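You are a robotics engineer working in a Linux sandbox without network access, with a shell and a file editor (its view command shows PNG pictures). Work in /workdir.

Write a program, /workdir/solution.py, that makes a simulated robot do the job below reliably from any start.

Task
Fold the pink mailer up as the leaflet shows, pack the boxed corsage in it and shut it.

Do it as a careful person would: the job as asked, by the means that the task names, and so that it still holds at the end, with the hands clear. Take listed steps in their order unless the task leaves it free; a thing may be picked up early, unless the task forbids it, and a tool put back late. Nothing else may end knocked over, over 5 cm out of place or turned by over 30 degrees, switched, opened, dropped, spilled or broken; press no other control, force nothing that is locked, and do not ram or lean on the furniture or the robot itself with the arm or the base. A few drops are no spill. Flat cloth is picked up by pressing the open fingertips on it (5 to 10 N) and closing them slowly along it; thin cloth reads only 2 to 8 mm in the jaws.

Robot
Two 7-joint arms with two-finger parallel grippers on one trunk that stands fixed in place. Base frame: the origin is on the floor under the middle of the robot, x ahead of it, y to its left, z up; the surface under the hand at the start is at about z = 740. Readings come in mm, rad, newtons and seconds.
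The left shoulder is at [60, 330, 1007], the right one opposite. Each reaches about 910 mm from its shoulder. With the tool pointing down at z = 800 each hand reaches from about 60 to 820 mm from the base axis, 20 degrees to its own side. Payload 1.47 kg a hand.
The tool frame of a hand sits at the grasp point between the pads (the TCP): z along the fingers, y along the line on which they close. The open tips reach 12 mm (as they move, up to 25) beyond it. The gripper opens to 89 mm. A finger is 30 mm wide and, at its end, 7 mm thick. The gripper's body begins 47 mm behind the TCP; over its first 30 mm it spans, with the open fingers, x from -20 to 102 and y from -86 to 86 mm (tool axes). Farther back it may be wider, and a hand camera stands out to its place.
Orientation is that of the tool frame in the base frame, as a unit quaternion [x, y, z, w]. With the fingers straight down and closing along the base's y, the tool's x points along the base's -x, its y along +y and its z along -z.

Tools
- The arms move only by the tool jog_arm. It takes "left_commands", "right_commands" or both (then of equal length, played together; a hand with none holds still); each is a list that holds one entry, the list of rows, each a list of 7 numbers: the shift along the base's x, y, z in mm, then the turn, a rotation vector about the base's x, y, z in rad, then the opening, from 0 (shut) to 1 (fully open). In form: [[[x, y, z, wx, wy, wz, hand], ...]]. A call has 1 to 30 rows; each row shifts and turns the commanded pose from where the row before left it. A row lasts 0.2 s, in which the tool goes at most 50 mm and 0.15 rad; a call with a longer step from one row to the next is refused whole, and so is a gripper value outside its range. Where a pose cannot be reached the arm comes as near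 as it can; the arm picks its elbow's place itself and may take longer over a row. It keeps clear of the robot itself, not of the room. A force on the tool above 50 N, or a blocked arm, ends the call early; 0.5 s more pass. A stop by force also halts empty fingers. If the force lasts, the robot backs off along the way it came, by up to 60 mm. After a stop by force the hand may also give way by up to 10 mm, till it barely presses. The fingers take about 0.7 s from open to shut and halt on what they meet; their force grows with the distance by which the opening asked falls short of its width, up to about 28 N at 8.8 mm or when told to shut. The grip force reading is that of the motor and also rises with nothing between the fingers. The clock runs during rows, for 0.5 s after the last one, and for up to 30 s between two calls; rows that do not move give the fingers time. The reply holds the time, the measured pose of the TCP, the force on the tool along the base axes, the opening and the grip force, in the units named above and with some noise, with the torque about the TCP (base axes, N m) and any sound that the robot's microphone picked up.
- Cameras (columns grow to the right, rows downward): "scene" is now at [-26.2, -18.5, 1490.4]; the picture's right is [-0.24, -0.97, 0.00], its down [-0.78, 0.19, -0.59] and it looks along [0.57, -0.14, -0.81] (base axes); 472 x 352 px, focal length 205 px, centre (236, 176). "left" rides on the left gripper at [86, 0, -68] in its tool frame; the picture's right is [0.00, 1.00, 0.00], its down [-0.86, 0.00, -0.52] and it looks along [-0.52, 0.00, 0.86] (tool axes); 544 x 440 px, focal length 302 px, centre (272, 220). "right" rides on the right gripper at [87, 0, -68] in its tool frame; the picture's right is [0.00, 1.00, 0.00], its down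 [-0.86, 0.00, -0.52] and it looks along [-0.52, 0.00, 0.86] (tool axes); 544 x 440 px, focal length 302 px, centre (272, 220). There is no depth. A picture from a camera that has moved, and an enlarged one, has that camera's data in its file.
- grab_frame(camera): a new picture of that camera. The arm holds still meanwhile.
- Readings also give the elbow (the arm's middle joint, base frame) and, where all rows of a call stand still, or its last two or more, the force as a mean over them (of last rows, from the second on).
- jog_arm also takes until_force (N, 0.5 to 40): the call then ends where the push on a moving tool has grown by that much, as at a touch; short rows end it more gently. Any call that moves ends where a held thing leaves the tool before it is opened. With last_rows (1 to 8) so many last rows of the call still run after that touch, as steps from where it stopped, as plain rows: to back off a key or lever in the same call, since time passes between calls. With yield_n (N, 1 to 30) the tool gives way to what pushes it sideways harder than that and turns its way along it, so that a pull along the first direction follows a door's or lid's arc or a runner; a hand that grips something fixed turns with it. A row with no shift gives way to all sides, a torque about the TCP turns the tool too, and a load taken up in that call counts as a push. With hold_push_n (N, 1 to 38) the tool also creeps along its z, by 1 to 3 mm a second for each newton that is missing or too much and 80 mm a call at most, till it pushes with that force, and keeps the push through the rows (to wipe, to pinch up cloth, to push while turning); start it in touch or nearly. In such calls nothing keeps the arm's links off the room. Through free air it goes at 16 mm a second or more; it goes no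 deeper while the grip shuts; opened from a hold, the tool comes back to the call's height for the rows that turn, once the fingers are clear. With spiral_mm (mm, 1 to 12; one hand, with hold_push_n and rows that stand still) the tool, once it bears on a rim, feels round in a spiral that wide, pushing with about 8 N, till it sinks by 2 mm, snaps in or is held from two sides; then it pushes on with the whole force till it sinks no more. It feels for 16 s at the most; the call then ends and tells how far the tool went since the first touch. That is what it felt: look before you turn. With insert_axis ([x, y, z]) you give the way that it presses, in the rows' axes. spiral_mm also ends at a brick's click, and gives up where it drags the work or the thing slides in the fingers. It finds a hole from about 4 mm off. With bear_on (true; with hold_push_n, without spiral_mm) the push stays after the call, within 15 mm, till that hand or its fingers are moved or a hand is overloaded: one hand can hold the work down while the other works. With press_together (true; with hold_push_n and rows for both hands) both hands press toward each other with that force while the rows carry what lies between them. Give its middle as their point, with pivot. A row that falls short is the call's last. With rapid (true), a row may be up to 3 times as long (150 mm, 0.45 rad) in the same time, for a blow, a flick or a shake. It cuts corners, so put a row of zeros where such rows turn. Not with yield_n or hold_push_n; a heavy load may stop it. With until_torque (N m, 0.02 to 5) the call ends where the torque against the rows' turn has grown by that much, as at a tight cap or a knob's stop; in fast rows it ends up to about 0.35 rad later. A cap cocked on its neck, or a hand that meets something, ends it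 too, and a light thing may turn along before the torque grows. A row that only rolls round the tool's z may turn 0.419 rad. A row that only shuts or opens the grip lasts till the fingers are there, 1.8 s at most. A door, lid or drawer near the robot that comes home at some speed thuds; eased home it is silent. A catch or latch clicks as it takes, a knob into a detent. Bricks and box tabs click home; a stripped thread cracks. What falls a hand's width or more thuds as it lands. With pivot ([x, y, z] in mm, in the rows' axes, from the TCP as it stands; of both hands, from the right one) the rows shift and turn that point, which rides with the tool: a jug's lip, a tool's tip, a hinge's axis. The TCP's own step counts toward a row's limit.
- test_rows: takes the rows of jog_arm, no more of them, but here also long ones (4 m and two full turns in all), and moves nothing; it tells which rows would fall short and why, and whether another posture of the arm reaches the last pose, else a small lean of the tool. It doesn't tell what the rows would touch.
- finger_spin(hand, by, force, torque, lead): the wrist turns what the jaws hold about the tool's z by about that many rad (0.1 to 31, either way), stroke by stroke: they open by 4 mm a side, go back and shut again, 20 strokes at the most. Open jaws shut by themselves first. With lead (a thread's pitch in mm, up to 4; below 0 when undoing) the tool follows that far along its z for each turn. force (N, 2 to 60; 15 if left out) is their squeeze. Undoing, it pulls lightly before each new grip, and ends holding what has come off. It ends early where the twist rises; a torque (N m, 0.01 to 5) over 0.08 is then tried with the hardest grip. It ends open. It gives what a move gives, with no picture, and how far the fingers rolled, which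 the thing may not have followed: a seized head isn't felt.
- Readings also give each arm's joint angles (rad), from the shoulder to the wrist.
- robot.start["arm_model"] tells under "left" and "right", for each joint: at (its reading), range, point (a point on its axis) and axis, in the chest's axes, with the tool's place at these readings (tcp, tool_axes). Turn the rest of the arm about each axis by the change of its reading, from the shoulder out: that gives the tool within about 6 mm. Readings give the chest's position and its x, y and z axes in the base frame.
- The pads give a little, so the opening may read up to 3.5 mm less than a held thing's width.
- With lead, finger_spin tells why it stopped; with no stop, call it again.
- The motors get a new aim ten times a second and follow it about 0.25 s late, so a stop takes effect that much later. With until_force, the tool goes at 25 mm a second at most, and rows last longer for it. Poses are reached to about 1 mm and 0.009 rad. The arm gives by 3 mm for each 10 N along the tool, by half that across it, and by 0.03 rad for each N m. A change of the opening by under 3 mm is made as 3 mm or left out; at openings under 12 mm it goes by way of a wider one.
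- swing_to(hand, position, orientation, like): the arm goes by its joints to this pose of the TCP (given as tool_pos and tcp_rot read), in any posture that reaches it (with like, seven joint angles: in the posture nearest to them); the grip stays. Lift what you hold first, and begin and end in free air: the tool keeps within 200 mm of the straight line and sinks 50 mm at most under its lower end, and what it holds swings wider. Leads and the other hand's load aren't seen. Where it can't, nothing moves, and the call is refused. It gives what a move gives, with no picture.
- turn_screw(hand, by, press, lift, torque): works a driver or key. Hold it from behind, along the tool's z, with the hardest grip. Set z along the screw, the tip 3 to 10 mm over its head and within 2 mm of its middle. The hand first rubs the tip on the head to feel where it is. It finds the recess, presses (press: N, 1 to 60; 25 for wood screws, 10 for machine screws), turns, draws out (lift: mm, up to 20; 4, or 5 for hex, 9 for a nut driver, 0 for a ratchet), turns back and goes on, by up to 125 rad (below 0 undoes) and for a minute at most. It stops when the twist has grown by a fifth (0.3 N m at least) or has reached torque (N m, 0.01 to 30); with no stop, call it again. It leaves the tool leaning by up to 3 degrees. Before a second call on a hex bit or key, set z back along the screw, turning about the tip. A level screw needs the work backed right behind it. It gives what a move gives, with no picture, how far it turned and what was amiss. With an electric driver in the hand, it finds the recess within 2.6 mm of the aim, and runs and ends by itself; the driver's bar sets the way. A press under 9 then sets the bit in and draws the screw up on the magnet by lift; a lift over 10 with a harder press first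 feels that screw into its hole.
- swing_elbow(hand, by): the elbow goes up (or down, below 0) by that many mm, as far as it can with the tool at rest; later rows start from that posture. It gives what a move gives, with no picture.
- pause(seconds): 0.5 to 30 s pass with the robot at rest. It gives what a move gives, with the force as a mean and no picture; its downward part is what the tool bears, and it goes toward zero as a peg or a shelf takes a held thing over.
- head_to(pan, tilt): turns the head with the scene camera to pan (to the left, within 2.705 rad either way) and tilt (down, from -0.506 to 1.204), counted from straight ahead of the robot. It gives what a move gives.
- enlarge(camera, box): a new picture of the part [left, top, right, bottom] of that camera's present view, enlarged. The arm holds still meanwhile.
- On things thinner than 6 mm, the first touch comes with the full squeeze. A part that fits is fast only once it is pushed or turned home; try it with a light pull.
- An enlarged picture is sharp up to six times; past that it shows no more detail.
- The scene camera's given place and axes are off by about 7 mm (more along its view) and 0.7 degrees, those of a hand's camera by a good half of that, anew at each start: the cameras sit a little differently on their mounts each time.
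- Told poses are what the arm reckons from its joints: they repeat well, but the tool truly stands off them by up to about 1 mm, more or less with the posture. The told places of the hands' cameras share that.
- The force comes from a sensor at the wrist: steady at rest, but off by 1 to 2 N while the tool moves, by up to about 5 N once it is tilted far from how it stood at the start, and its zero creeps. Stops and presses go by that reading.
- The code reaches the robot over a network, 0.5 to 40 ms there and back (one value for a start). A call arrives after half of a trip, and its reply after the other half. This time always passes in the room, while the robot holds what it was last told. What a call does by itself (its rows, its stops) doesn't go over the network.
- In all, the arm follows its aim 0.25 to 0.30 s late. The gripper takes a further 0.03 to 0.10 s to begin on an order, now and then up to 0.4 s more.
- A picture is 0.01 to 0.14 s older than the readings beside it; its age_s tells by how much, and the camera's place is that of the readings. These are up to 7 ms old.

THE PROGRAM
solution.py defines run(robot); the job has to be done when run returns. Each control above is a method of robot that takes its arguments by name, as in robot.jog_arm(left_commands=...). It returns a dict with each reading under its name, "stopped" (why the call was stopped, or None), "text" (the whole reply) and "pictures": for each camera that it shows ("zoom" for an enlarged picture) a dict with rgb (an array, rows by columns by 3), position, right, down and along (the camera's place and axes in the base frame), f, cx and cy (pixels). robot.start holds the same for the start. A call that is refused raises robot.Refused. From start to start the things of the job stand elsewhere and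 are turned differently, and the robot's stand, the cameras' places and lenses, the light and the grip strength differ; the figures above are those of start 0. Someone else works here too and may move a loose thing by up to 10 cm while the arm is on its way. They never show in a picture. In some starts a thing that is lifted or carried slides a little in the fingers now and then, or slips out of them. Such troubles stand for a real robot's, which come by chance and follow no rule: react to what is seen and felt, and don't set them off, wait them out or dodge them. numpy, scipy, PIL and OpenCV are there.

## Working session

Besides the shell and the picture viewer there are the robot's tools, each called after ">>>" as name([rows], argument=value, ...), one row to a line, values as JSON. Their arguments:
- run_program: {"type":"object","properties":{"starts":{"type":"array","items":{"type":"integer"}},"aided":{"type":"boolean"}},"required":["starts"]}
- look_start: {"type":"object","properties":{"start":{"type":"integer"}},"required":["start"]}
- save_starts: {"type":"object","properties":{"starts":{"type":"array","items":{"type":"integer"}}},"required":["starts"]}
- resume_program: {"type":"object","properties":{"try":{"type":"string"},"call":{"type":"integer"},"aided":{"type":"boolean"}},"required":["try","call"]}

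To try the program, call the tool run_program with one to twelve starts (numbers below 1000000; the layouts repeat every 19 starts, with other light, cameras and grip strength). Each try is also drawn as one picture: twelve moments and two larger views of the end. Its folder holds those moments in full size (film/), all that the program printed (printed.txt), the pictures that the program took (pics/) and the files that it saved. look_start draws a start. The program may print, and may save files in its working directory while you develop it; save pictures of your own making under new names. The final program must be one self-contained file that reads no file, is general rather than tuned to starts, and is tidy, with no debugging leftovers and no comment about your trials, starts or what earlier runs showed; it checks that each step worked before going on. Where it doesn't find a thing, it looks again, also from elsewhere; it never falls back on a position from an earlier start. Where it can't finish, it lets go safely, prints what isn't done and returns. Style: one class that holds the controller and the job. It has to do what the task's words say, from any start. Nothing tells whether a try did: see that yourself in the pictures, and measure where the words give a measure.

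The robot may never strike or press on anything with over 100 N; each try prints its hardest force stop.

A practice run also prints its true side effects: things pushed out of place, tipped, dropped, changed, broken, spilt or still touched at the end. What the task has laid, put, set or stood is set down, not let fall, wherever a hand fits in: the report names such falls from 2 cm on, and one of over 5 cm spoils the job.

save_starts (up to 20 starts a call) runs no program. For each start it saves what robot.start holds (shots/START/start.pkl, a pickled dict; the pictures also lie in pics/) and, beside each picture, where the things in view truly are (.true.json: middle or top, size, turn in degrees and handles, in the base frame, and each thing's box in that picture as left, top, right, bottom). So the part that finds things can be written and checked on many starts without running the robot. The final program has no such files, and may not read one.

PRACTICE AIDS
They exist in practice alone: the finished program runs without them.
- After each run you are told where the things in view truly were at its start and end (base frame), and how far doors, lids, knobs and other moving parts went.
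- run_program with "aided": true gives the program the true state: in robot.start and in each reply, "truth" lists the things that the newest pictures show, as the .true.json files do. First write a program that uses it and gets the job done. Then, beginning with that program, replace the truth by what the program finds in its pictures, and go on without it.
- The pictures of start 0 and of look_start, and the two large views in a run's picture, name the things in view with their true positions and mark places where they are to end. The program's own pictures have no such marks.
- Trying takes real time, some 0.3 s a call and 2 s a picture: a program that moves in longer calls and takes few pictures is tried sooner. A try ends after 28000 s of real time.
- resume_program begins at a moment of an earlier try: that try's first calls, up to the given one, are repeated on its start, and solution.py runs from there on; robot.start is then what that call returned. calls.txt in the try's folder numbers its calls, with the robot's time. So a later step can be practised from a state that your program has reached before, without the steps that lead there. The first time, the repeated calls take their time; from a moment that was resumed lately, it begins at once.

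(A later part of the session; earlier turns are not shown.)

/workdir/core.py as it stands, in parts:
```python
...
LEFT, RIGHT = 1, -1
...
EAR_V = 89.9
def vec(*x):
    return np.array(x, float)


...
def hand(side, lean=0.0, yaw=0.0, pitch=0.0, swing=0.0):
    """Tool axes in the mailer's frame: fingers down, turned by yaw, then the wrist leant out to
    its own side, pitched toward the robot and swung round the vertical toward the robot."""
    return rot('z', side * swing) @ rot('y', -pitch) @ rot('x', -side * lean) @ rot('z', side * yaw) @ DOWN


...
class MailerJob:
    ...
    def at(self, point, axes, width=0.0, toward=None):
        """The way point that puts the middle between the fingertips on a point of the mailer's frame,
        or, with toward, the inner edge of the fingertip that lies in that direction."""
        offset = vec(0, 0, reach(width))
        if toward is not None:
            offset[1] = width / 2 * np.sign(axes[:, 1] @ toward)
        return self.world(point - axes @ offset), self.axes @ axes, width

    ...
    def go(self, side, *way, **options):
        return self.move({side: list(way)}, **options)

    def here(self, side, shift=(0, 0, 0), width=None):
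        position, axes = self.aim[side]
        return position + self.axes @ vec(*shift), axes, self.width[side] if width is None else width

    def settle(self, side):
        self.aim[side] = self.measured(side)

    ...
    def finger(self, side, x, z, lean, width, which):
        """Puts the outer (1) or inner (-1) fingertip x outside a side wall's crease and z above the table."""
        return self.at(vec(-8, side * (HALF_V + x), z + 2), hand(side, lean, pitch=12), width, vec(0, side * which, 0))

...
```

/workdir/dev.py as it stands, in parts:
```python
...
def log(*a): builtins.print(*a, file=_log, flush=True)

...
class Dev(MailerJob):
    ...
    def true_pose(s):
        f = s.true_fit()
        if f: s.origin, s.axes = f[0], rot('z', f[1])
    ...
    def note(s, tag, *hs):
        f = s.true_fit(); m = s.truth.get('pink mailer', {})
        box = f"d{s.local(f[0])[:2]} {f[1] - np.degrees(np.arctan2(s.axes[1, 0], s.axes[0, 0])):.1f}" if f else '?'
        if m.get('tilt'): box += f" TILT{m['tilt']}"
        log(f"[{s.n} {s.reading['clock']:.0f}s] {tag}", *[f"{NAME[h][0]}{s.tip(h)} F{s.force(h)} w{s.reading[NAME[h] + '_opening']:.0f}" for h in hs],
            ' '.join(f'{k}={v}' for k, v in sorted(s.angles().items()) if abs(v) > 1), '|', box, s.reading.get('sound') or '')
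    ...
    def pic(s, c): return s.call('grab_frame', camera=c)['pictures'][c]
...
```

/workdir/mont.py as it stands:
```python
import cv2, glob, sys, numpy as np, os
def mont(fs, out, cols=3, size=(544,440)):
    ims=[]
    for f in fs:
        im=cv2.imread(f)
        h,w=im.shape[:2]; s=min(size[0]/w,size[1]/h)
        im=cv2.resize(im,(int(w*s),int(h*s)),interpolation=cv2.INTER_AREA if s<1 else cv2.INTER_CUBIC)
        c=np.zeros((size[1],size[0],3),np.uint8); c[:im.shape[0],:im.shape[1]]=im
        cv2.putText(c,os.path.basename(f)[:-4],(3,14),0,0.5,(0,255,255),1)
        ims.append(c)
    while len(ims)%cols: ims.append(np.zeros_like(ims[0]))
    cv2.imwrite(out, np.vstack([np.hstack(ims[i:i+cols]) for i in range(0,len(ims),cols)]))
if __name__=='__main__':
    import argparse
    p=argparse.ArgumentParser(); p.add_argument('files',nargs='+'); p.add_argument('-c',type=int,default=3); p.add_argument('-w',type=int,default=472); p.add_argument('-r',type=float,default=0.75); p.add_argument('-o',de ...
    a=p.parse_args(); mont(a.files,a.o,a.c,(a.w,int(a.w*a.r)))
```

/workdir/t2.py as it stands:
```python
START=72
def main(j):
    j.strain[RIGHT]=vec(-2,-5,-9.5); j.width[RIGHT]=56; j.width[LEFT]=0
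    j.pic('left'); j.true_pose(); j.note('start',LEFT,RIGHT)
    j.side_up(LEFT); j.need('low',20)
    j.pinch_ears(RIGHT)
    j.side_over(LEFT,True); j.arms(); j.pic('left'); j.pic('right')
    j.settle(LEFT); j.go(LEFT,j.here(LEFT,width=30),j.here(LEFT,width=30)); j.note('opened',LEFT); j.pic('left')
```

```bash
cd /workdir && ls && wc -l core.py dev.py t2.py
```

```text
__pycache__
all_scene.png
base.py
core.py
dev.py
e1.py
e2.py
e3.py
e4.py
geo.py
k2.py
k3.py
k4.py
kin.py
mk.sh
mk2.sh
mont.py
pics
poses.pkl
rect.py
room.py
runs
shots
solution.py
start0
t1.py
t2.py
v.sh
  434 core.py
   74 dev.py
    8 t2.py
  516 total
```

```bash
cd /workdir && cat core.py
```

```text
import numpy as np
import cv2
from scipy.spatial.transform import Rotation

LEFT, RIGHT = 1, -1
NAME = {LEFT: 'left', RIGHT: 'right'}
DOWN = np.diag([-1.0, 1.0, -1.0])
FULL = 89.0
ELBOW_ROOM = {LEFT: 560.0, RIGHT: 325.0}

CARD = 3.0
HALF_U, HALF_V = 56.5, 93.2
WALL = 59.0
EAR_V = 89.9


def vec(*x):
    return np.array(x, float)


def rot(axis, degrees):
    return Rotation.from_euler(axis, degrees, degrees=True).as_matrix()


def cos(degrees):
    return np.cos(np.radians(degrees))


def sin(degrees):
    return np.sin(np.radians(degrees))


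def polar(degrees, radius, height=1.5):
    return radius * cos(degrees), height + radius * sin(degrees)


def hand(side, lean=0.0, yaw=0.0, pitch=0.0, swing=0.0):
    """Tool axes in the mailer's frame: fingers down, turned by yaw, then the wrist leant out to
    its own side, pitched toward the robot and swung round the vertical toward the robot."""
    return rot('z', side * swing) @ rot('y', -pitch) @ rot('x', -side * lean) @ rot('z', side * yaw) @ DOWN


def reach(width):
    """How far the fingertips stand beyond the TCP at this opening."""
    return np.sqrt(55.0 ** 2 - (width / 2 - 9) ** 2) - 30


class Trouble(Exception):
    """A step that could not be finished."""


class MailerJob:
    def __init__(self, robot):
        self.robot = robot
        self.reading = robot.start
        self.aim, self.width, self.strain = {}, {}, {}
        for side in NAME:
            self.aim[side] = self.measured(side)
            self.width[side] = float(self.reading[NAME[side] + '_opening'])
        self.origin, self.axes = vec(0, 0, 740), np.eye(3)

    # ------------------------------------------------------------------ motion

    def call(self, tool, **arguments):
        reply = getattr(self.robot, tool)(**arguments)
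        if 'left_tool_pos' in reply:
            self.reading = reply
        return reply

    def measured(self, side):
        name = NAME[side]
        return vec(*self.reading[name + '_tool_pos']), Rotation.from_quat(self.reading[name + '_tcp_rot']).as_matrix()

    def force(self, side):
        return self.axes.T @ vec(*self.reading[NAME[side] + '_contact_force'])

    def world(self, point):
        return self.origin + np.asarray(point, float) @ self.axes.T

    def local(self, point):
        return (np.asarray(point, float) - self.origin) @ self.axes

    def tip(self, side):
        position, axes = self.measured(side)
        return self.local(position + axes[:, 2] * reach(self.reading[NAME[side] + '_opening']))

    def at(self, point, axes, width=0.0, toward=None):
        """The way point that puts the middle between the fingertips on a point of the mailer's frame,
        or, with toward, the inner edge of the fingertip that lies in that direction."""
        offset = vec(0, 0, reach(width))
        if toward is not None:
            offset[1] = width / 2 * np.sign(axes[:, 1] @ toward)
        return self.world(point - axes @ offset), self.axes @ axes, width

    @staticmethod
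    def rows(start, way, step, turn):
        (position, axes), rows = start, []
        for goal, goal_axes, width in way:
            shift = goal - position
            spin = Rotation.from_matrix(goal_axes @ axes.T).as_rotvec()
            count = max(1, int(np.ceil(max(np.linalg.norm(shift) / step, np.linalg.norm(spin) / turn))))
            rows += [[*map(float, shift / count), *map(float, spin / count), float(np.clip(width / FULL, 0, 1))]] * count
            position, axes = goal, goal_axes
        return rows

    def move(self, ways, step=45.0, turn=0.145, **options):
        """Plays lists of way points (position, axes, opening), one list for each hand that moves."""
        rows = {side: self.rows(self.aim[side], way, step, turn) for side, way in ways.items()}
        count = max(map(len, rows.values()))
        for side, way in ways.items():
            rows[side] += [[0.0] * 6 + rows[side][-1][6:]] * (count - len(rows[side]))
            self.aim[side], self.width[side] = way[-1][:2], way[-1][2]
        for first in range(0, count, 30):
            commands = {NAME[side] + '_commands': [part[first:first + 30]] for side, part in rows.items()}
            stopped = self.call('jog_arm', **commands, **options)['stopped']
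            if stopped:
                break
        for side in ways:
            if stopped or options or np.linalg.norm(self.measured(side)[0] - self.aim[side][0]) > 8 + np.linalg.norm(self.force(side)):
                self.settle(side)
        return stopped

    def go(self, side, *way, **options):
        return self.move({side: list(way)}, **options)

    def here(self, side, shift=(0, 0, 0), width=None):
        position, axes = self.aim[side]
        return position + self.axes @ vec(*shift), axes, self.width[side] if width is None else width

    def settle(self, side):
        self.aim[side] = self.measured(side)

    def wait(self, seconds):
        self.call('pause', seconds=seconds)

    # ------------------------------------------------------------------ arm postures

    def chain(self, side, joints):
        """Tool position, tool axes, joint places and joint axes for many postures at once."""
        model = self.robot.start['arm_model'][NAME[side]]
        points = np.array(model['point']) + self.robot.start['chest position']
        turn, shift = np.broadcast_to(np.eye(3), (len(joints), 3, 3)), np.zeros((len(joints), 3))
        places, axes = [], []
        for point, axis, angle in zip(points, np.array(model['axis']), (joints - model['at']).T):
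            places.append(turn @ point + shift)
            axes.append(turn @ axis)
            turn = turn @ Rotation.from_rotvec(np.outer(angle, axis)).as_matrix()
            shift = places[-1] - turn @ point
        tool = turn @ (np.array(model['tcp']) + self.robot.start['chest position']) + shift
        return tool, turn @ np.array(model['tool_axes']).T, np.stack(places, 1), np.stack(axes, 1)

    def approach(self, side, joints, position, axes, elbow_y=None):
        """One least-motion step of many postures toward a tool pose; also gives the error and the joint places."""
        tool, tool_axes, places, joint_axes = self.chain(side, joints)
        jacobian = np.concatenate([np.cross(joint_axes, tool[:, None] - places) / 1000, joint_axes], 2)
        error = np.hstack([(position - tool) / 1000, Rotation.from_matrix(axes @ tool_axes.transpose(0, 2, 1)).as_rotvec()])
        if elbow_y is not None:
            lever = np.cross(joint_axes, places[:, 3:4] - places)[:, :, 1:2] / 1000
            lever[:, 3:] = 0
            jacobian = np.concatenate([jacobian, lever], 2)
            error = np.hstack([error, (elbow_y - places[:, 3, 1])[:, None] / 1000])
        square = jacobian.transpose(0, 2, 1) @ jacobian + 1e-4 * np.eye(error.shape[1])
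        step = (jacobian @ np.linalg.solve(square, error[:, :, None]))[:, :, 0]
        step /= np.maximum(1, np.abs(step).max(1, keepdims=True) / 0.4)
        return joints + step, np.linalg.norm(error, axis=1), places

    def strain_of(self, side, joints, start, way):
        """How near each posture comes to a joint's end, a stretched wrist or the room beside the shoulder along a way."""
        limits = np.array(self.robot.start['arm_model'][NAME[side]]['range'])
        (position, axes), worst = start, np.zeros(len(joints))
        for row in self.rows(start, way, 45.0, 0.145):
            position, axes = position + row[:3], Rotation.from_rotvec(row[3:6]).as_matrix() @ axes
            joints, _, places = self.approach(side, joints, position, axes)
            room = np.degrees(np.minimum(joints - limits[:, 0], limits[:, 1] - joints))
            room[:, 3] = np.minimum(room[:, 3] + 8, np.degrees(joints[:, 3]) - 20)
            outside = side * places[:, 3:5, 1] - ELBOW_ROOM[side]
            worst = np.maximum.reduce([worst, (25 - room.min(1)) / 12, (22 - np.degrees(abs(joints[:, 5]))) / 18,
                                       (outside.max(1) + 25) / 25, (230 - side * places[:, 3, 1]) / 150])
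        return worst

    def enter(self, side, way):
        """Goes to the first point of a way through free air, in a posture that can follow the rest."""
        now = vec(*self.reading[NAME[side] + '_joint angles'])
        staying = self.strain_of(side, now[None], self.aim[side], way)[0]
        if staying > 0.9:
            elbows = np.repeat(side * np.linspace(170, ELBOW_ROOM[side] - 25, 6), 3)
            joints = np.tile(np.radians([[35, -5, 0, 130, q5, q6, 0] for q5, q6 in ((-30, 55), (80, 50), (-90, -50))]), (6, 1))
            for _ in range(30):
                joints, error, _ = self.approach(side, joints, *way[0][:2], elbows)
            joints = (joints + np.pi) % (2 * np.pi) - np.pi
            strain = self.strain_of(side, joints, way[0][:2], way) + 10 * (error > 0.005)
            cost = np.maximum(strain, 0.3) + 0.03 * np.abs(joints - now).sum(1) + 0.8 * (joints[:, 5] < 0)
            for part in np.linspace(0.15, 0.85, 5):
                tool, _, places, _ = self.chain(side, now + (joints - now) * part)
                astray = np.linalg.norm(tool - (1 - part) * self.aim[side][0] - part * way[0][0], axis=1)
                cost += np.maximum(astray - 70, 0) / 400 + np.maximum(side * places[:, 3, 1] - ELBOW_ROOM[side] - 15, 0) / 100
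            best = np.argmin(cost)
            self.note(f'plan {NAME[side]} stay {staying:.2f} best {strain[best]:.2f} {np.degrees(joints[best]).round()}')
            if strain[best] < staying - 0.1:
                self.call('swing_to', hand=NAME[side], position=way[0][0].tolist(), like=joints[best].tolist(),
                          orientation=Rotation.from_matrix(way[0][1]).as_quat().tolist())
                self.settle(side)
        self.go(side, way[0])

    # ------------------------------------------------------------------ holding

    def hold(self, side, u, v, push=20.0, lean=35.0, pull=0.0):
        """Bears on the card with the shut fingers while the other hand works."""
        axes = hand(side, lean)

        def over(height, out=0.0):
            return self.at(vec(u, v + side * out, CARD + 7 * sin(lean) + height), axes)

        self.enter(side, [over(130, 50), over(60, 5), over(1)])
        self.look(side)
        self.go(side, over(60, 5), over(12), over(1))
        self.bear(side, push, vec(-0.12 * push - pull, side * 0.04 * push, 0))
        self.note('hold', side)

    def bear(self, side, push, shift, sink=0.0):
        """Presses down and stays so; shift makes up for the way in which the arm gives sideways."""
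        press = dict(hold_push_n=push, bear_on=True, insert_axis=[0, 0, -1])
        idle = self.force(side)
        parts = ((0, 0.3), (0.1, 0.6), (0.3, 0.9), (0.6, 1), (0.9, 1), (1, 1), (1, 1), (1, 1)) + ((1, 1),) * int(sink / 3)
        self.go(side, *[self.here(side, shift * across - vec(0, 0, sink * down)) for across, down in parts], **press)
        ease = (self.force(side) - idle) * vec(0.55, 0.55, 0)
        self.note('pressed', side)
        if np.linalg.norm(ease) > 2:
            self.go(side, *[self.here(side, ease * part) for part in (0.5, 1, 1)], **press)
            shift = shift + ease
        self.strain[side] = shift - vec(0, 0, 0.38 * push)

    def ease(self, side):
        """Takes the push off a hand that bears down."""
        position, axes = self.measured(side)
        self.aim[side] = position + self.axes @ self.strain.pop(side), axes
        self.go(side, *[(point, axes, self.width[side]) for point in
                        ((position + self.aim[side][0]) / 2, position, position + vec(0, 0, 12))])
        self.settle(side)

    def let_up(self, side):
        self.ease(side)
        self.go(side, self.here(side, (0, 0, 55)), self.here(side, (-20, side * 90, 130)))

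    def drag(self, x, y):
        """Slides the flat blank to a place and squares it, with a finger of each hand on it."""
        spots = {side: vec(0, side * 180, CARD) for side in NAME}

        def over(side, height, origin=None, axes=None):
            origin, axes = (self.origin, self.axes) if origin is None else (origin, axes)
            tool = hand(side, yaw=80)
            return origin + axes @ spots[side] + vec(0, 0, height + reach(0)), tool, 0.0

        goal = vec(x, y, self.origin[2])
        angle = np.degrees(np.arctan2(self.axes[1, 0], self.axes[0, 0]))
        count = int(max(abs(angle) / 5, np.linalg.norm(goal - self.origin) / 20)) + 1
        ways = {side: [over(side, -2.5, self.origin + (goal - self.origin) * part, rot('z', angle * (1 - part)))
                       for part in np.linspace(0, 1, count + 1)] for side in NAME}
        for side in NAME:
            self.enter(side, [over(side, 200), *ways[side]])
        self.move({side: [over(side, 40), over(side, 8), over(side, 2), ways[side][0]] for side in NAME})
        self.note('drag down', LEFT, RIGHT)
        self.move({side: ways[side] + ways[side][-1:] for side in NAME})
        self.note('dragged', LEFT, RIGHT)
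        self.move({side: [self.here(side, (0, 0, 8)), self.here(side, (0, 0, 200))] for side in NAME})
        self.origin, self.axes = goal, np.eye(3)

    # ------------------------------------------------------------------ folding

    def flick(self, side, edge, outward, yaw, lead, path, then, width=FULL):
        """Raises a flap that lies flat: a pad presses on its edge and takes it up by friction.
        The path gives the edge's way as shifts from where it lies; then is the way that the hand takes next."""
        outward = vec(*outward, 0)
        axes = Rotation.from_rotvec(1.05 * CARD / width * np.cross([0, 0, 1], outward)).as_matrix() @ hand(side, yaw=yaw)

        def pad(out, shift=(0, 0, 0)):
            return self.at(vec(*edge, 0) + outward * out + shift, axes, width, outward)

        self.enter(side, [pad(7, (0, 0, 130)), pad(7), *then])
        self.look(side)
        self.go(side, pad(7, (0, 0, 12)), pad(7, (0, 0, 4)))
        self.go(side, pad(7, (0, 0, -4)), step=1, until_force=2)
        floor = vec(0, 0, self.measured(side)[0][2] - pad(7)[0][2])
        dip = vec(0, 0, -0.8 - 0.3 * lead * outward[0] * (outward[0] > 0))
        way = [pad(-lead * part, floor + dip * part) for part in (0, 0.5, 1, 1)]
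        way += [pad(-lead, floor + dip + vec(0, 0, 1.5))] + [pad(-lead, floor + shift) for shift in path]
        self.go(side, *way)
        self.note(f'flicked {floor[2]:.1f}', side)
        self.go(side, pad(15, path[-1]), pad(15, path[-1] * vec(0, 0, 1)))
        self.note('released')

    def front_wall(self):
        front, v = vec(-1, 0, 0), -35.0

        def pad(angle, radius):
            axes = hand(RIGHT, yaw=90, pitch=np.interp(angle, (40, 90), (15, 3)), lean=np.interp(angle, (70, 120), (0, 24)))
            point = vec(-HALF_U - radius * cos(angle) - 1.5 * sin(angle), np.interp(angle, (30, 90), (v, -55)),
                        1.5 + radius * sin(angle) - 1.5 * cos(angle) + 15 * abs(axes[2, 0]))
            return self.at(point, axes, FULL, front)

        def sweep():
            return [pad(angle, np.interp(angle, (5, 45), (54, 46))) for angle in range(5, 146, 10)]

        path = [vec(58 * (1 - cos(angle)) - ease, 0, 58 * sin(angle)) for angle, ease in ((6, 0), (18, 0), (32, 1), (46, 2), (58, 3))]
        self.flick(RIGHT, (-HALF_U - WALL, v), front[:2], 90, 10.5, path, sweep())
        self.go(RIGHT, pad(4, 68), *sweep())
        self.note('front over', RIGHT)
        self.wait(7)
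        self.go(RIGHT, *sweep()[-2:5:-1], pad(70, 130))
        self.look(RIGHT)
        self.note('front done')

    def back_wall(self):
        back = vec(1, 0, 0)

        def pad(angle, radius):
            axes = hand(RIGHT, yaw=95, pitch=np.interp(angle, (30, 70), (-10, 0)))
            return self.at(vec(HALF_U + radius * cos(angle), -108, radius * sin(angle)), axes, FULL, back)

        def sweep():
            return [pad(angle, np.interp(angle, (2, 20, 60), (156, 147, 136))) for angle in (2, 5, 10, *range(20, 61, 10), 72)]

        path = [vec(-156 * (1 - cos(angle)), 0, 156 * sin(angle)) for angle in (2, 7, 15, 24, 33, 42)]
        self.flick(RIGHT, (211.0, -107.3), (0.97, -0.242), 104, 6.0, path, sweep())
        self.go(RIGHT, pad(2, 168), *sweep())
        self.note('back up', RIGHT)
        self.wait(2)
        self.go(RIGHT, pad(55, 138), pad(40, 150), pad(30, 200), pad(45, 270))
        self.look(RIGHT)
        self.note('back free')

    def back_over(self):
        def pad(angle, out=0.0, up=0.0):
            inward = max(angle, 90)
            point = vec(HALF_U + 221 * cos(angle) - 20 * cos(inward) + out, np.interp(angle, (30, 90), (-45, -10)),
                        221 * sin(angle) - 20 * sin(inward) + up)
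            return self.at(point, hand(RIGHT, np.interp(angle, (30, 100), (14, 0)), 90), FULL, vec(1, 0, 0))

        way = [pad(angle) for angle in range(30, 151, 10)]
        self.enter(RIGHT, [pad(27, 5, 80), pad(27, 10), *way])
        self.look(RIGHT)
        self.go(RIGHT, pad(27, 12, 40), pad(27, 10), *way)
        self.note('back over', RIGHT)
        self.wait(7)
        self.go(RIGHT, *way[-2:3:-1], pad(70, 0, 65), self.at(vec(20, -200, 240), hand(RIGHT, 15, 80), 0))
        self.look(RIGHT)
        self.note('back done')

    def jaws(self, side, z, width, out=0.0):
        """The hand over the middle of a side wall."""
        return self.at(vec(0, side * (EAR_V + out), z), hand(side, lean=-1, pitch=8), width)

    def straddle(self, side):
        """Holds the blank down with a finger on either side of two folded ears."""
        self.enter(side, [self.jaws(side, 150, 56, 30), self.jaws(side, 80, 56, 5), self.jaws(side, 6, 56, 5)])
        self.look(side)
        self.go(side, self.jaws(side, 80, 56, 5), self.jaws(side, 16, 56, 5), self.jaws(side, 6, 56, 5))
        self.bear(side, 25, vec(-2, side * 5, 0))

    def pinch_ears(self, side):
        self.ease(side)
        self.go(side, self.jaws(side, 22, 56, 4), self.jaws(side, 22, 20, 2), *[self.jaws(side, 22, 0)] * 2)
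        self.note('gripped', side)

    def ears(self, side, goal=158):
        """Sweeps both ears of one side round with the shut fingers."""
        def sweep(end):
            axes = hand(side, lean=50, swing=12 if end > 0 else -14 + 4 * side)
            hinge = vec(end * 58.0, side * EAR_V, 16)
            corners = np.array([[x, y, 0] for x in (-15, 15) for y in (-7, 7)]) @ axes.T

            def tip(angle, radius=None, gap=0.0, rise=0.0):
                along = vec(-end * sin(angle), side * cos(angle), 0)
                push = vec(-end * cos(angle), -side * sin(angle), 0)
                radius = radius or 39 - 10 * sin(2 * angle)
                return self.at(hinge + along * radius - push * (1.5 + gap + max(corners @ push)) + vec(0, 0, rise), axes)

            fold = [tip(0, 85, 20, 35), tip(0, 36, 20)] + [tip(angle) for angle in (*range(0, goal - 5, 15), goal, goal, goal)]
            return fold, [tip(angle) for angle in (140, 120, 100, 80, 60)] + [tip(20, 100, 0, 35)]

        def entry():
            return self.at(vec(0, side * 180, 130), hand(side, lean=40))

        self.enter(side, [entry(), *sum(sweep(-1) + sweep(1), [])])
        self.look(side)
        for end in (-1, 1):
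            fold, leave = sweep(end)
            self.go(side, *fold)
            self.note('ear over', side)
            self.go(side, *leave)
        self.go(side, entry())
        self.look(side)
        self.note('ears done')

    def finger(self, side, x, z, lean, width, which):
        """Puts the outer (1) or inner (-1) fingertip x outside a side wall's crease and z above the table."""
        return self.at(vec(-8, side * (HALF_V + x), z + 2), hand(side, lean, pitch=12), width, vec(0, side * which, 0))

    def raising(self, side):
        way = [self.finger(side, *polar(angle, radius), 10, 45, 1) for angle, radius in
               ((2, 134), (2, 123), (3, 116), (8, 112), (18, 108), (31, 104), (45, 100), (60, 98), (75, 96), (90, 94))]
        return way + [self.finger(side, *polar(angle, 38, 60.7), 12, 45, 1) for angle in (110, 130, 145)]

    def rolling(self, side):
        points = [polar(35, 115), *[polar(angle, 90) for angle in (42, 55, 70, 85, 95)]]
        points += [polar(angle, 34, 60.7) for angle in (120, 135, 150, 165, 180)]
        way = [self.finger(side, x + 7, z, 12, 34, -1) for x, z in points]
        return way + [self.finger(side, x, z, lean, 34, 1) for x, z, lean in ((4, 48, 8), (2.5, 38, 3), (2, 28, 0))]

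    def side_up(self, side):
        path = [vec(0, -side * 60 * (1 - cos(angle)), 60 * sin(angle)) for angle in (6, 18, 34, 50, 66)]
        way = self.raising(side)
        self.flick(side, (-24, side * 216.5), (0, side), 0, 6.5, path, way + self.rolling(side), 64)
        self.go(side, self.here(side, (0, side * 8, 0), 45), *way)
        self.note('side up', side)
        self.go(side, *way[-2:6:-1], self.finger(side, 90, 115, 12, 45, 1), self.finger(side, 115, 125, 12, 34, -1))
        self.note('side free')

    def side_over(self, side, first):
        self.look(side)
        way = self.rolling(side)
        self.go(side, *way[:10])
        self.note('rolled', side)
        if first:
            self.bear(-side, 28, vec(-2, -side * 6, 0), 14)
        way = way[10:]
        self.go(side, way[0])
        self.note('rolled', side)
        self.go(side, *way[1:])
        self.note('down', side)
        self.go(side, *[self.finger(side, 2, z, 0, width, 1) for z, width in ((25, 27), (25, 27), (22, 20), (22, 20), (20, 14), (20, 14))])
        self.note('closing', side)
        self.go(side, *[self.at(vec(-8, side * EAR_V, 17), hand(side, pitch=12), 0)] * 4)
        self.note('pinched', side)
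```

```bash
cd /workdir && cat dev.py | cut -c1-220 && cat t2.py && cat mk2.sh v.sh
```

```text
import builtins, json, time
np.set_printoptions(precision=1, suppress=True, linewidth=200)
_log = open('log.txt', 'w')
def log(*a): builtins.print(*a, file=_log, flush=True)

MODEL = {'left': {'at': [0.60214, -0.52936, -0.29199, 2.2403, -0.14818, 1.41249, -2.77246], 'range': [[-3.05433, 3.05433], [-2.02458, 2.05949], [-3.05433, 3.05433], [-0.05236, 3.15905], [-3.05433, 3.05433], [-1.65806, 3.
class Dev(MailerJob):
    def __init__(s, robot, n=0):
        s.n = n; s.truth = {}; s.fresh = set(); s.t0 = time.time()
        s.take(robot.start)
        robot.start.setdefault('arm_model', MODEL); robot.start.setdefault('chest position', [0, 0, 1007])
        MailerJob.__init__(s, robot)
        s.true_pose()
    def take(s, r):
        if r.get('truth'): s.fresh = set()
        for t in r.get('truth') or []: s.truth[t['name']] = t; s.fresh.add(t['name'])
    def call(s, tool, **kw):
        s.n += 1
        r = MailerJob.call(s, tool, **kw); s.take(r)
        if r.get('stopped') and 'as much as was asked' not in r['stopped']:
            log('STOP', s.n, r['stopped'][:120])
            if 'blocked' in r['stopped'] or 'limit' in r['stopped']: s.arms(); raise Trouble('stop')
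        return r
    def move(s, ways, **kw):
        st = MailerJob.move(s, ways, **kw)
        for h in ways:
            p, R = s.measured(h); e = p - ways[h][-1][0]; er = Rotation.from_matrix(R @ ways[h][-1][1].T).magnitude()
            if (np.linalg.norm(e) > 5 or er > 0.05) and not kw:
                log('OFF', s.n, NAME[h], s.axes.T @ e, round(er, 3), s.force(h), s.reading['text'][:150] if np.linalg.norm(e) > 25 else '')
                if np.linalg.norm(e) > 25: s.arms(); raise Trouble('short')
        return st
    def true_fit(s):
        M = {'pink mailer': ('centre', (0, 0)), 'pink mailer front wall': ('pivot', (-56.5, 0)), 'pink mailer back wall': ('pivot', (56.5, 0)),
             'pink mailer left outer wall': ('pivot', (0, 93.2)), 'pink mailer right outer wall': ('pivot', (0, -93.2))}
        P = [(q, s.truth[n][k][:2]) for n, (k, q) in M.items() if n in s.fresh]
        if len(P) < 3: return None
        a, b = np.array([p[0] for p in P], float), np.array([p[1] for p in P], float)
        H = (a - a.mean(0)).T @ (b - b.mean(0)); ang = np.degrees(np.arctan2(H[0, 1] - H[1, 0], H[0, 0] + H[1, 1]))
        R = rot('z', ang); return vec(*(b.mean(0) - R[:2, :2] @ a.mean(0)), 740), ang
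    def true_pose(s):
        f = s.true_fit()
        if f: s.origin, s.axes = f[0], rot('z', f[1])
    def angles(s):
        return {(''.join(w[0] for w in n.split()[2:]) if n != 'pink mailer lid' else 'lid'): round(t['now']) for n, t in s.truth.items() if 'now' in t and n in s.fresh}
    def note(s, tag, *hs):
        f = s.true_fit(); m = s.truth.get('pink mailer', {})
        box = f"d{s.local(f[0])[:2]} {f[1] - np.degrees(np.arctan2(s.axes[1, 0], s.axes[0, 0])):.1f}" if f else '?'
        if m.get('tilt'): box += f" TILT{m['tilt']}"
        log(f"[{s.n} {s.reading['clock']:.0f}s] {tag}", *[f"{NAME[h][0]}{s.tip(h)} F{s.force(h)} w{s.reading[NAME[h] + '_opening']:.0f}" for h in hs],
            ' '.join(f'{k}={v}' for k, v in sorted(s.angles().items()) if abs(v) > 1), '|', box, s.reading.get('sound') or '')
    def look(s, side):
        s.pic(NAME[side]); s.record(NAME[side]); s.true_pose()
    def record(s, cam):
        f = s.true_fit()
        with open('looks.jsonl', 'a') as o:
            o.write(json.dumps({'n': s.n, 'cam': cam, 'pose': f and [*f[0][:2], f[1]], 'angles': {n[12:]: t['now'] for n, t in s.truth.items() if 'now' in t and n in s.fresh},
                                'corsage': s.truth.get('boxed corsage') if 'boxed corsage' in s.fresh else None,
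                                'hands': {NAME[h]: [s.reading[NAME[h] + k] for k in ('_tool_pos', '_tcp_rot', '_opening')] for h in NAME}}) + '\n')
    def need(s, key, lo, hi=200):
        a = s.angles().get(key)
        if a is not None and not lo <= a <= hi: raise Trouble(f'{key}={a}')
    def pic(s, c): return s.call('grab_frame', camera=c)['pictures'][c]
    def zoom(s, p=(0, 0, 30), half=55):
        if not hasattr(s, 'sc'): s.sc = s.robot.start['pictures']['scene'] if 'scene' in (s.robot.start.get('pictures') or {}) else s.pic('scene')
        c = s.sc; d = s.world(p) - c['position']; z = d @ c['along']; x = c['cx'] + c['f'] * (d @ c['right']) / z; y = c['cy'] + c['f'] * (d @ c['down']) / z
        return s.call('enlarge', camera='scene', box=[int(x - half), int(y - half * .75), int(x + half), int(y + half * .75)])
    def arms(s):
        for h in NAME: log('   ', NAME[h], 'elbow', vec(*s.reading[NAME[h] + '_elbow']), 'q', np.degrees(s.reading[NAME[h] + '_joint angles']).round())

def run(robot):
    j = Dev(robot, START)
    try: main(j)
    except Trouble as e: log('TROUBLE', e); j.note('end', LEFT, RIGHT)
START=72
def main(j):
    j.strain[RIGHT]=vec(-2,-5,-9.5); j.width[RIGHT]=56; j.width[LEFT]=0
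    j.pic('left'); j.true_pose(); j.note('start',LEFT,RIGHT)
    j.side_up(LEFT); j.need('low',20)
    j.pinch_ears(RIGHT)
    j.side_over(LEFT,True); j.arms(); j.pic('left'); j.pic('right')
    j.settle(LEFT); j.go(LEFT,j.here(LEFT,width=30),j.here(LEFT,width=30)); j.note('opened',LEFT); j.pic('left')
#!/bin/bash
cat core.py dev.py "$@" > solution.py; python3 -m py_compile solution.py
#!/bin/bash
# v.sh [n pictures] [cols] [width] : log + montage of newest run
d=$(ls -d runs/* | tail -1); cat $d/log.txt 2>/dev/null
n=${1:-3}; [ $n -gt 0 ] && python3 mont.py -c ${2:-3} -w ${3:-472} $(ls $d/pics/*.png | grep -v /000_ | tail -$n)
true
```

```bash
cd /workdir && cat runs/031_start3/log.txt; ls runs/031_start3 runs/031_start3/pics; tail -25 runs/031_start3/calls.txt | cut -c1-150; python3 mont.py -c 3 -w 544 $(ls runs/031_start3/pics/*.png | grep -v /000_ | tail -3)
```

```text
[73 142s] start l[  0.6 180.8 129.3] F[ 0.3 -0.1 -0.4] w0 r[ -0.3 -93.8   4.1] F[-1.8  0.4 25.6] w59 bw=74 fw=75 lfe=79 lid=7 rbe=78 rfe=80 | d[0. 0.] 0.0 
[73 142s] plan left stay 3.54 best 0.57 [  59.  -53.  -51.  158.  -40.   66. -142.] bw=74 fw=75 lfe=79 lid=7 rbe=78 rfe=80 | d[0. 0.] 0.0 
[79 155s] flicked 1.1 l[-23.5 144.   59.1] F[-1.4  3.4  5.5] w65 bw=74 fw=75 lbe=82 lfe=79 liw=59 lwt=11 rbe=78 rfe=80 | d[ 0.6 -2.7] -0.1 
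[80 156s] released bw=74 fw=75 lbe=82 lfe=79 liw=26 rbe=78 rfe=80 | d[ 0.6 -2.7] -0.1 
[81 159s] side up l[-9.4 40.5 89.9] F[-0.   0.1  1.9] w45 fw=75 lbe=84 lfe=84 lid=7 liw=74 low=73 lwt=14 rbe=78 rfe=80 | d[ 0.5 -2.6] -0.1 
[82 162s] side free bw=74 fw=75 lid=7 liw=35 low=33 lwt=2 rbe=78 rfe=80 | d[ 0.6 -2.7] -0.1 
STOP 83 stopped in row 3 (right hand): the held thing left the tool; the commanded pose is now the measured one
[84 164s] gripped r[ -0.3 -89.5  22. ] F[0.7 0.5 1.8] w3 bw=74 fw=75 lid=7 liw=35 low=32 lwt=2 rbe=89 rfe=89 | d[1.  1.8] -0.7 
[86 167s] rolled l[-6.7 84.2 69.2] F[ 1.3 -0.4  3.3] w34 fw=75 lbe=89 lfe=89 liw=77 low=87 lwt=13 rbe=90 rfe=90 | d[-0.3 -2. ] 0.3 
[87 170s] pressed r[  1.1 -89.6   4.9] F[-1.1  1.8 28. ] w3 fw=92 lbe=90 lfe=90 liw=78 llw=-3 low=89 lwt=12 rbe=90 rfe=90 | d[0.  0.9] 0.7 
[88 171s] rolled l[-7.3 83.6 60. ] F[0.6 0.5 3.6] w34 fw=92 lbe=90 lfe=90 liw=95 llw=-4 low=89 lwt=12 rbe=90 rfe=90 | d[0.  0.9] 0.7 
[89 172s] down l[-8.2 78.3 30.8] F[ 0.1 -0.8  1.7] w34 fw=92 lbe=90 lfe=90 liw=132 llw=-5 low=90 lwt=11 rbe=90 rfe=90 | d[0.  0.9] 0.7 
[90 174s] closing l[-7.4 85.  24.6] F[-2.3 -6.3  6.9] w20 fw=92 lbe=90 lfe=90 liw=134 llw=-5 low=91 lwt=28 rbe=90 rfe=90 | d[0.  0.9] 0.7 
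[91 175s] pinched l[-7.5 89.4 20.7] F[-4.  -0.2 14.5] w11 fw=92 lbe=90 lfe=90 liw=126 llw=-5 low=91 lwt=51 rbe=90 rfe=90 | d[0.  0.9] 0.7 
    left elbow [  98.   405.1 1293. ] q [  82.  -18.  -65.  164.  -60.   21. -111.]
    right elbow [  54.1 -174.1 1260. ] q [ -72.  -24.  128.  138.   28.   25. -144.]
[94 176s] opened l[-7.8 89.7 20.8] F[ 0.3 -1.4  0.3] w30 fw=92 lbe=90 lfe=90 liw=118 llw=-5 low=90 lwt=47 rbe=90 rfe=90 | d[0.  0.9] 0.7 
runs/031_start3:
calls.txt
film
film.png
log.txt
looks.jsonl
pics
printed.txt
solution.py

runs/031_start3/pics:
096_left.json
096_left.png
097_left.json
097_left.png
101_left.json
101_left.png
111_left.json
111_left.png
119_left.json
119_left.png
120_right.json
120_right.png
122_left.json
122_left.png
71 141.7 s jog_arm
72 141.7 s grab_frame
73 141.8 s grab_frame
74 148.0 s swing_to
75 149.3 s jog_arm
76 149.3 s grab_frame
77 150.7 s jog_arm
78 152.1 s jog_arm
79 154.7 s jog_arm
80 155.6 s jog_arm
81 159.2 s jog_arm
82 161.5 s jog_arm
83 162.8 s jog_arm
84 164.1 s jog_arm
85 164.2 s grab_frame
86 166.9 s jog_arm
87 169.9 s jog_arm
88 170.6 s jog_arm
89 171.8 s jog_arm
90 173.5 s jog_arm
91 174.8 s jog_arm
92 174.9 s grab_frame
93 174.9 s grab_frame
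94 176.5 s jog_arm
95 176.5 s grab_frame
```

View /workdir/pics/z.png

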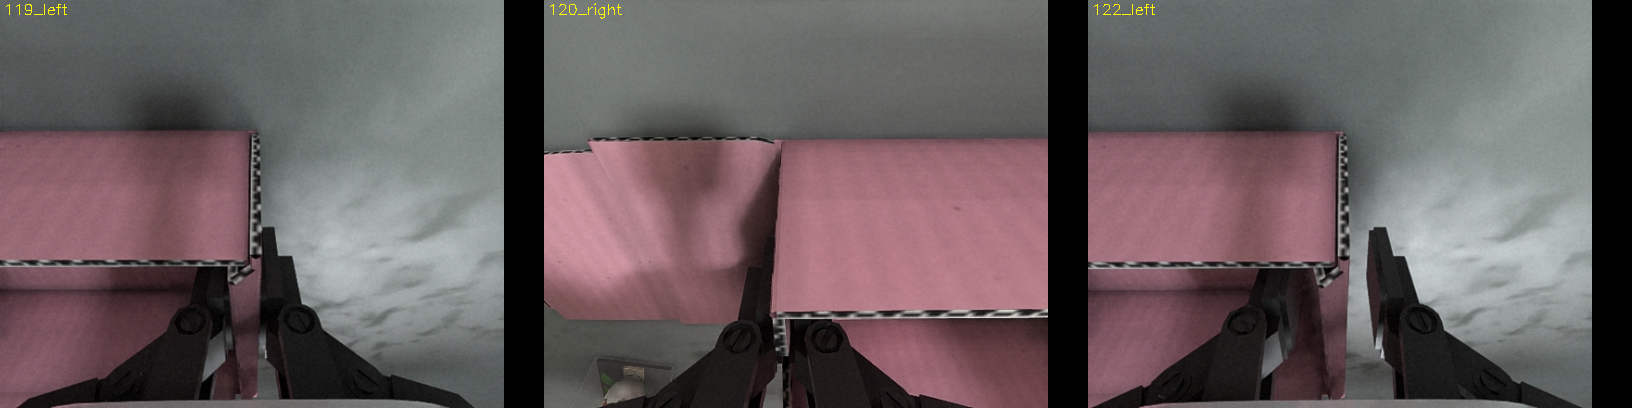

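```bash
cd /workdir && cat > t3.py <<'E'
START=89
def main(j):
    j.strain[RIGHT]=vec(-2,-6,-10.6); j.width[RIGHT]=0; j.width[LEFT]=34
    j.pic('left'); j.true_pose(); j.note('start',LEFT,RIGHT)
    s=LEFT
    j.go(s,*[j.finger(s,2,z,0,w,1) for z,w in ((28,27),(28,27),(32,20),(32,20),(36,15),(36,15))]); j.note('closing',s)
    j.go(s,*[j.at(vec(-8,s*EAR_V,36),hand(s,pitch=12),0)]*4); j.note('pinched',s)
    for f in (20,30,38,38):
        j.go(s,*[j.here(s)]*5,hold_push_n=f,insert_axis=[0,0,-1],bear_on=True); j.note(f'push {f}',s); log(j.reading['text'][:100] if 'click' in j.reading['text'] else '')
    j.pic('left')
    j.settle(s); j.go(s,j.here(s,width=30),j.here(s,width=30)); j.note('opened',LEFT); j.pic('left')
E
./mk2.sh t3.py
```

```text
(no output)
```

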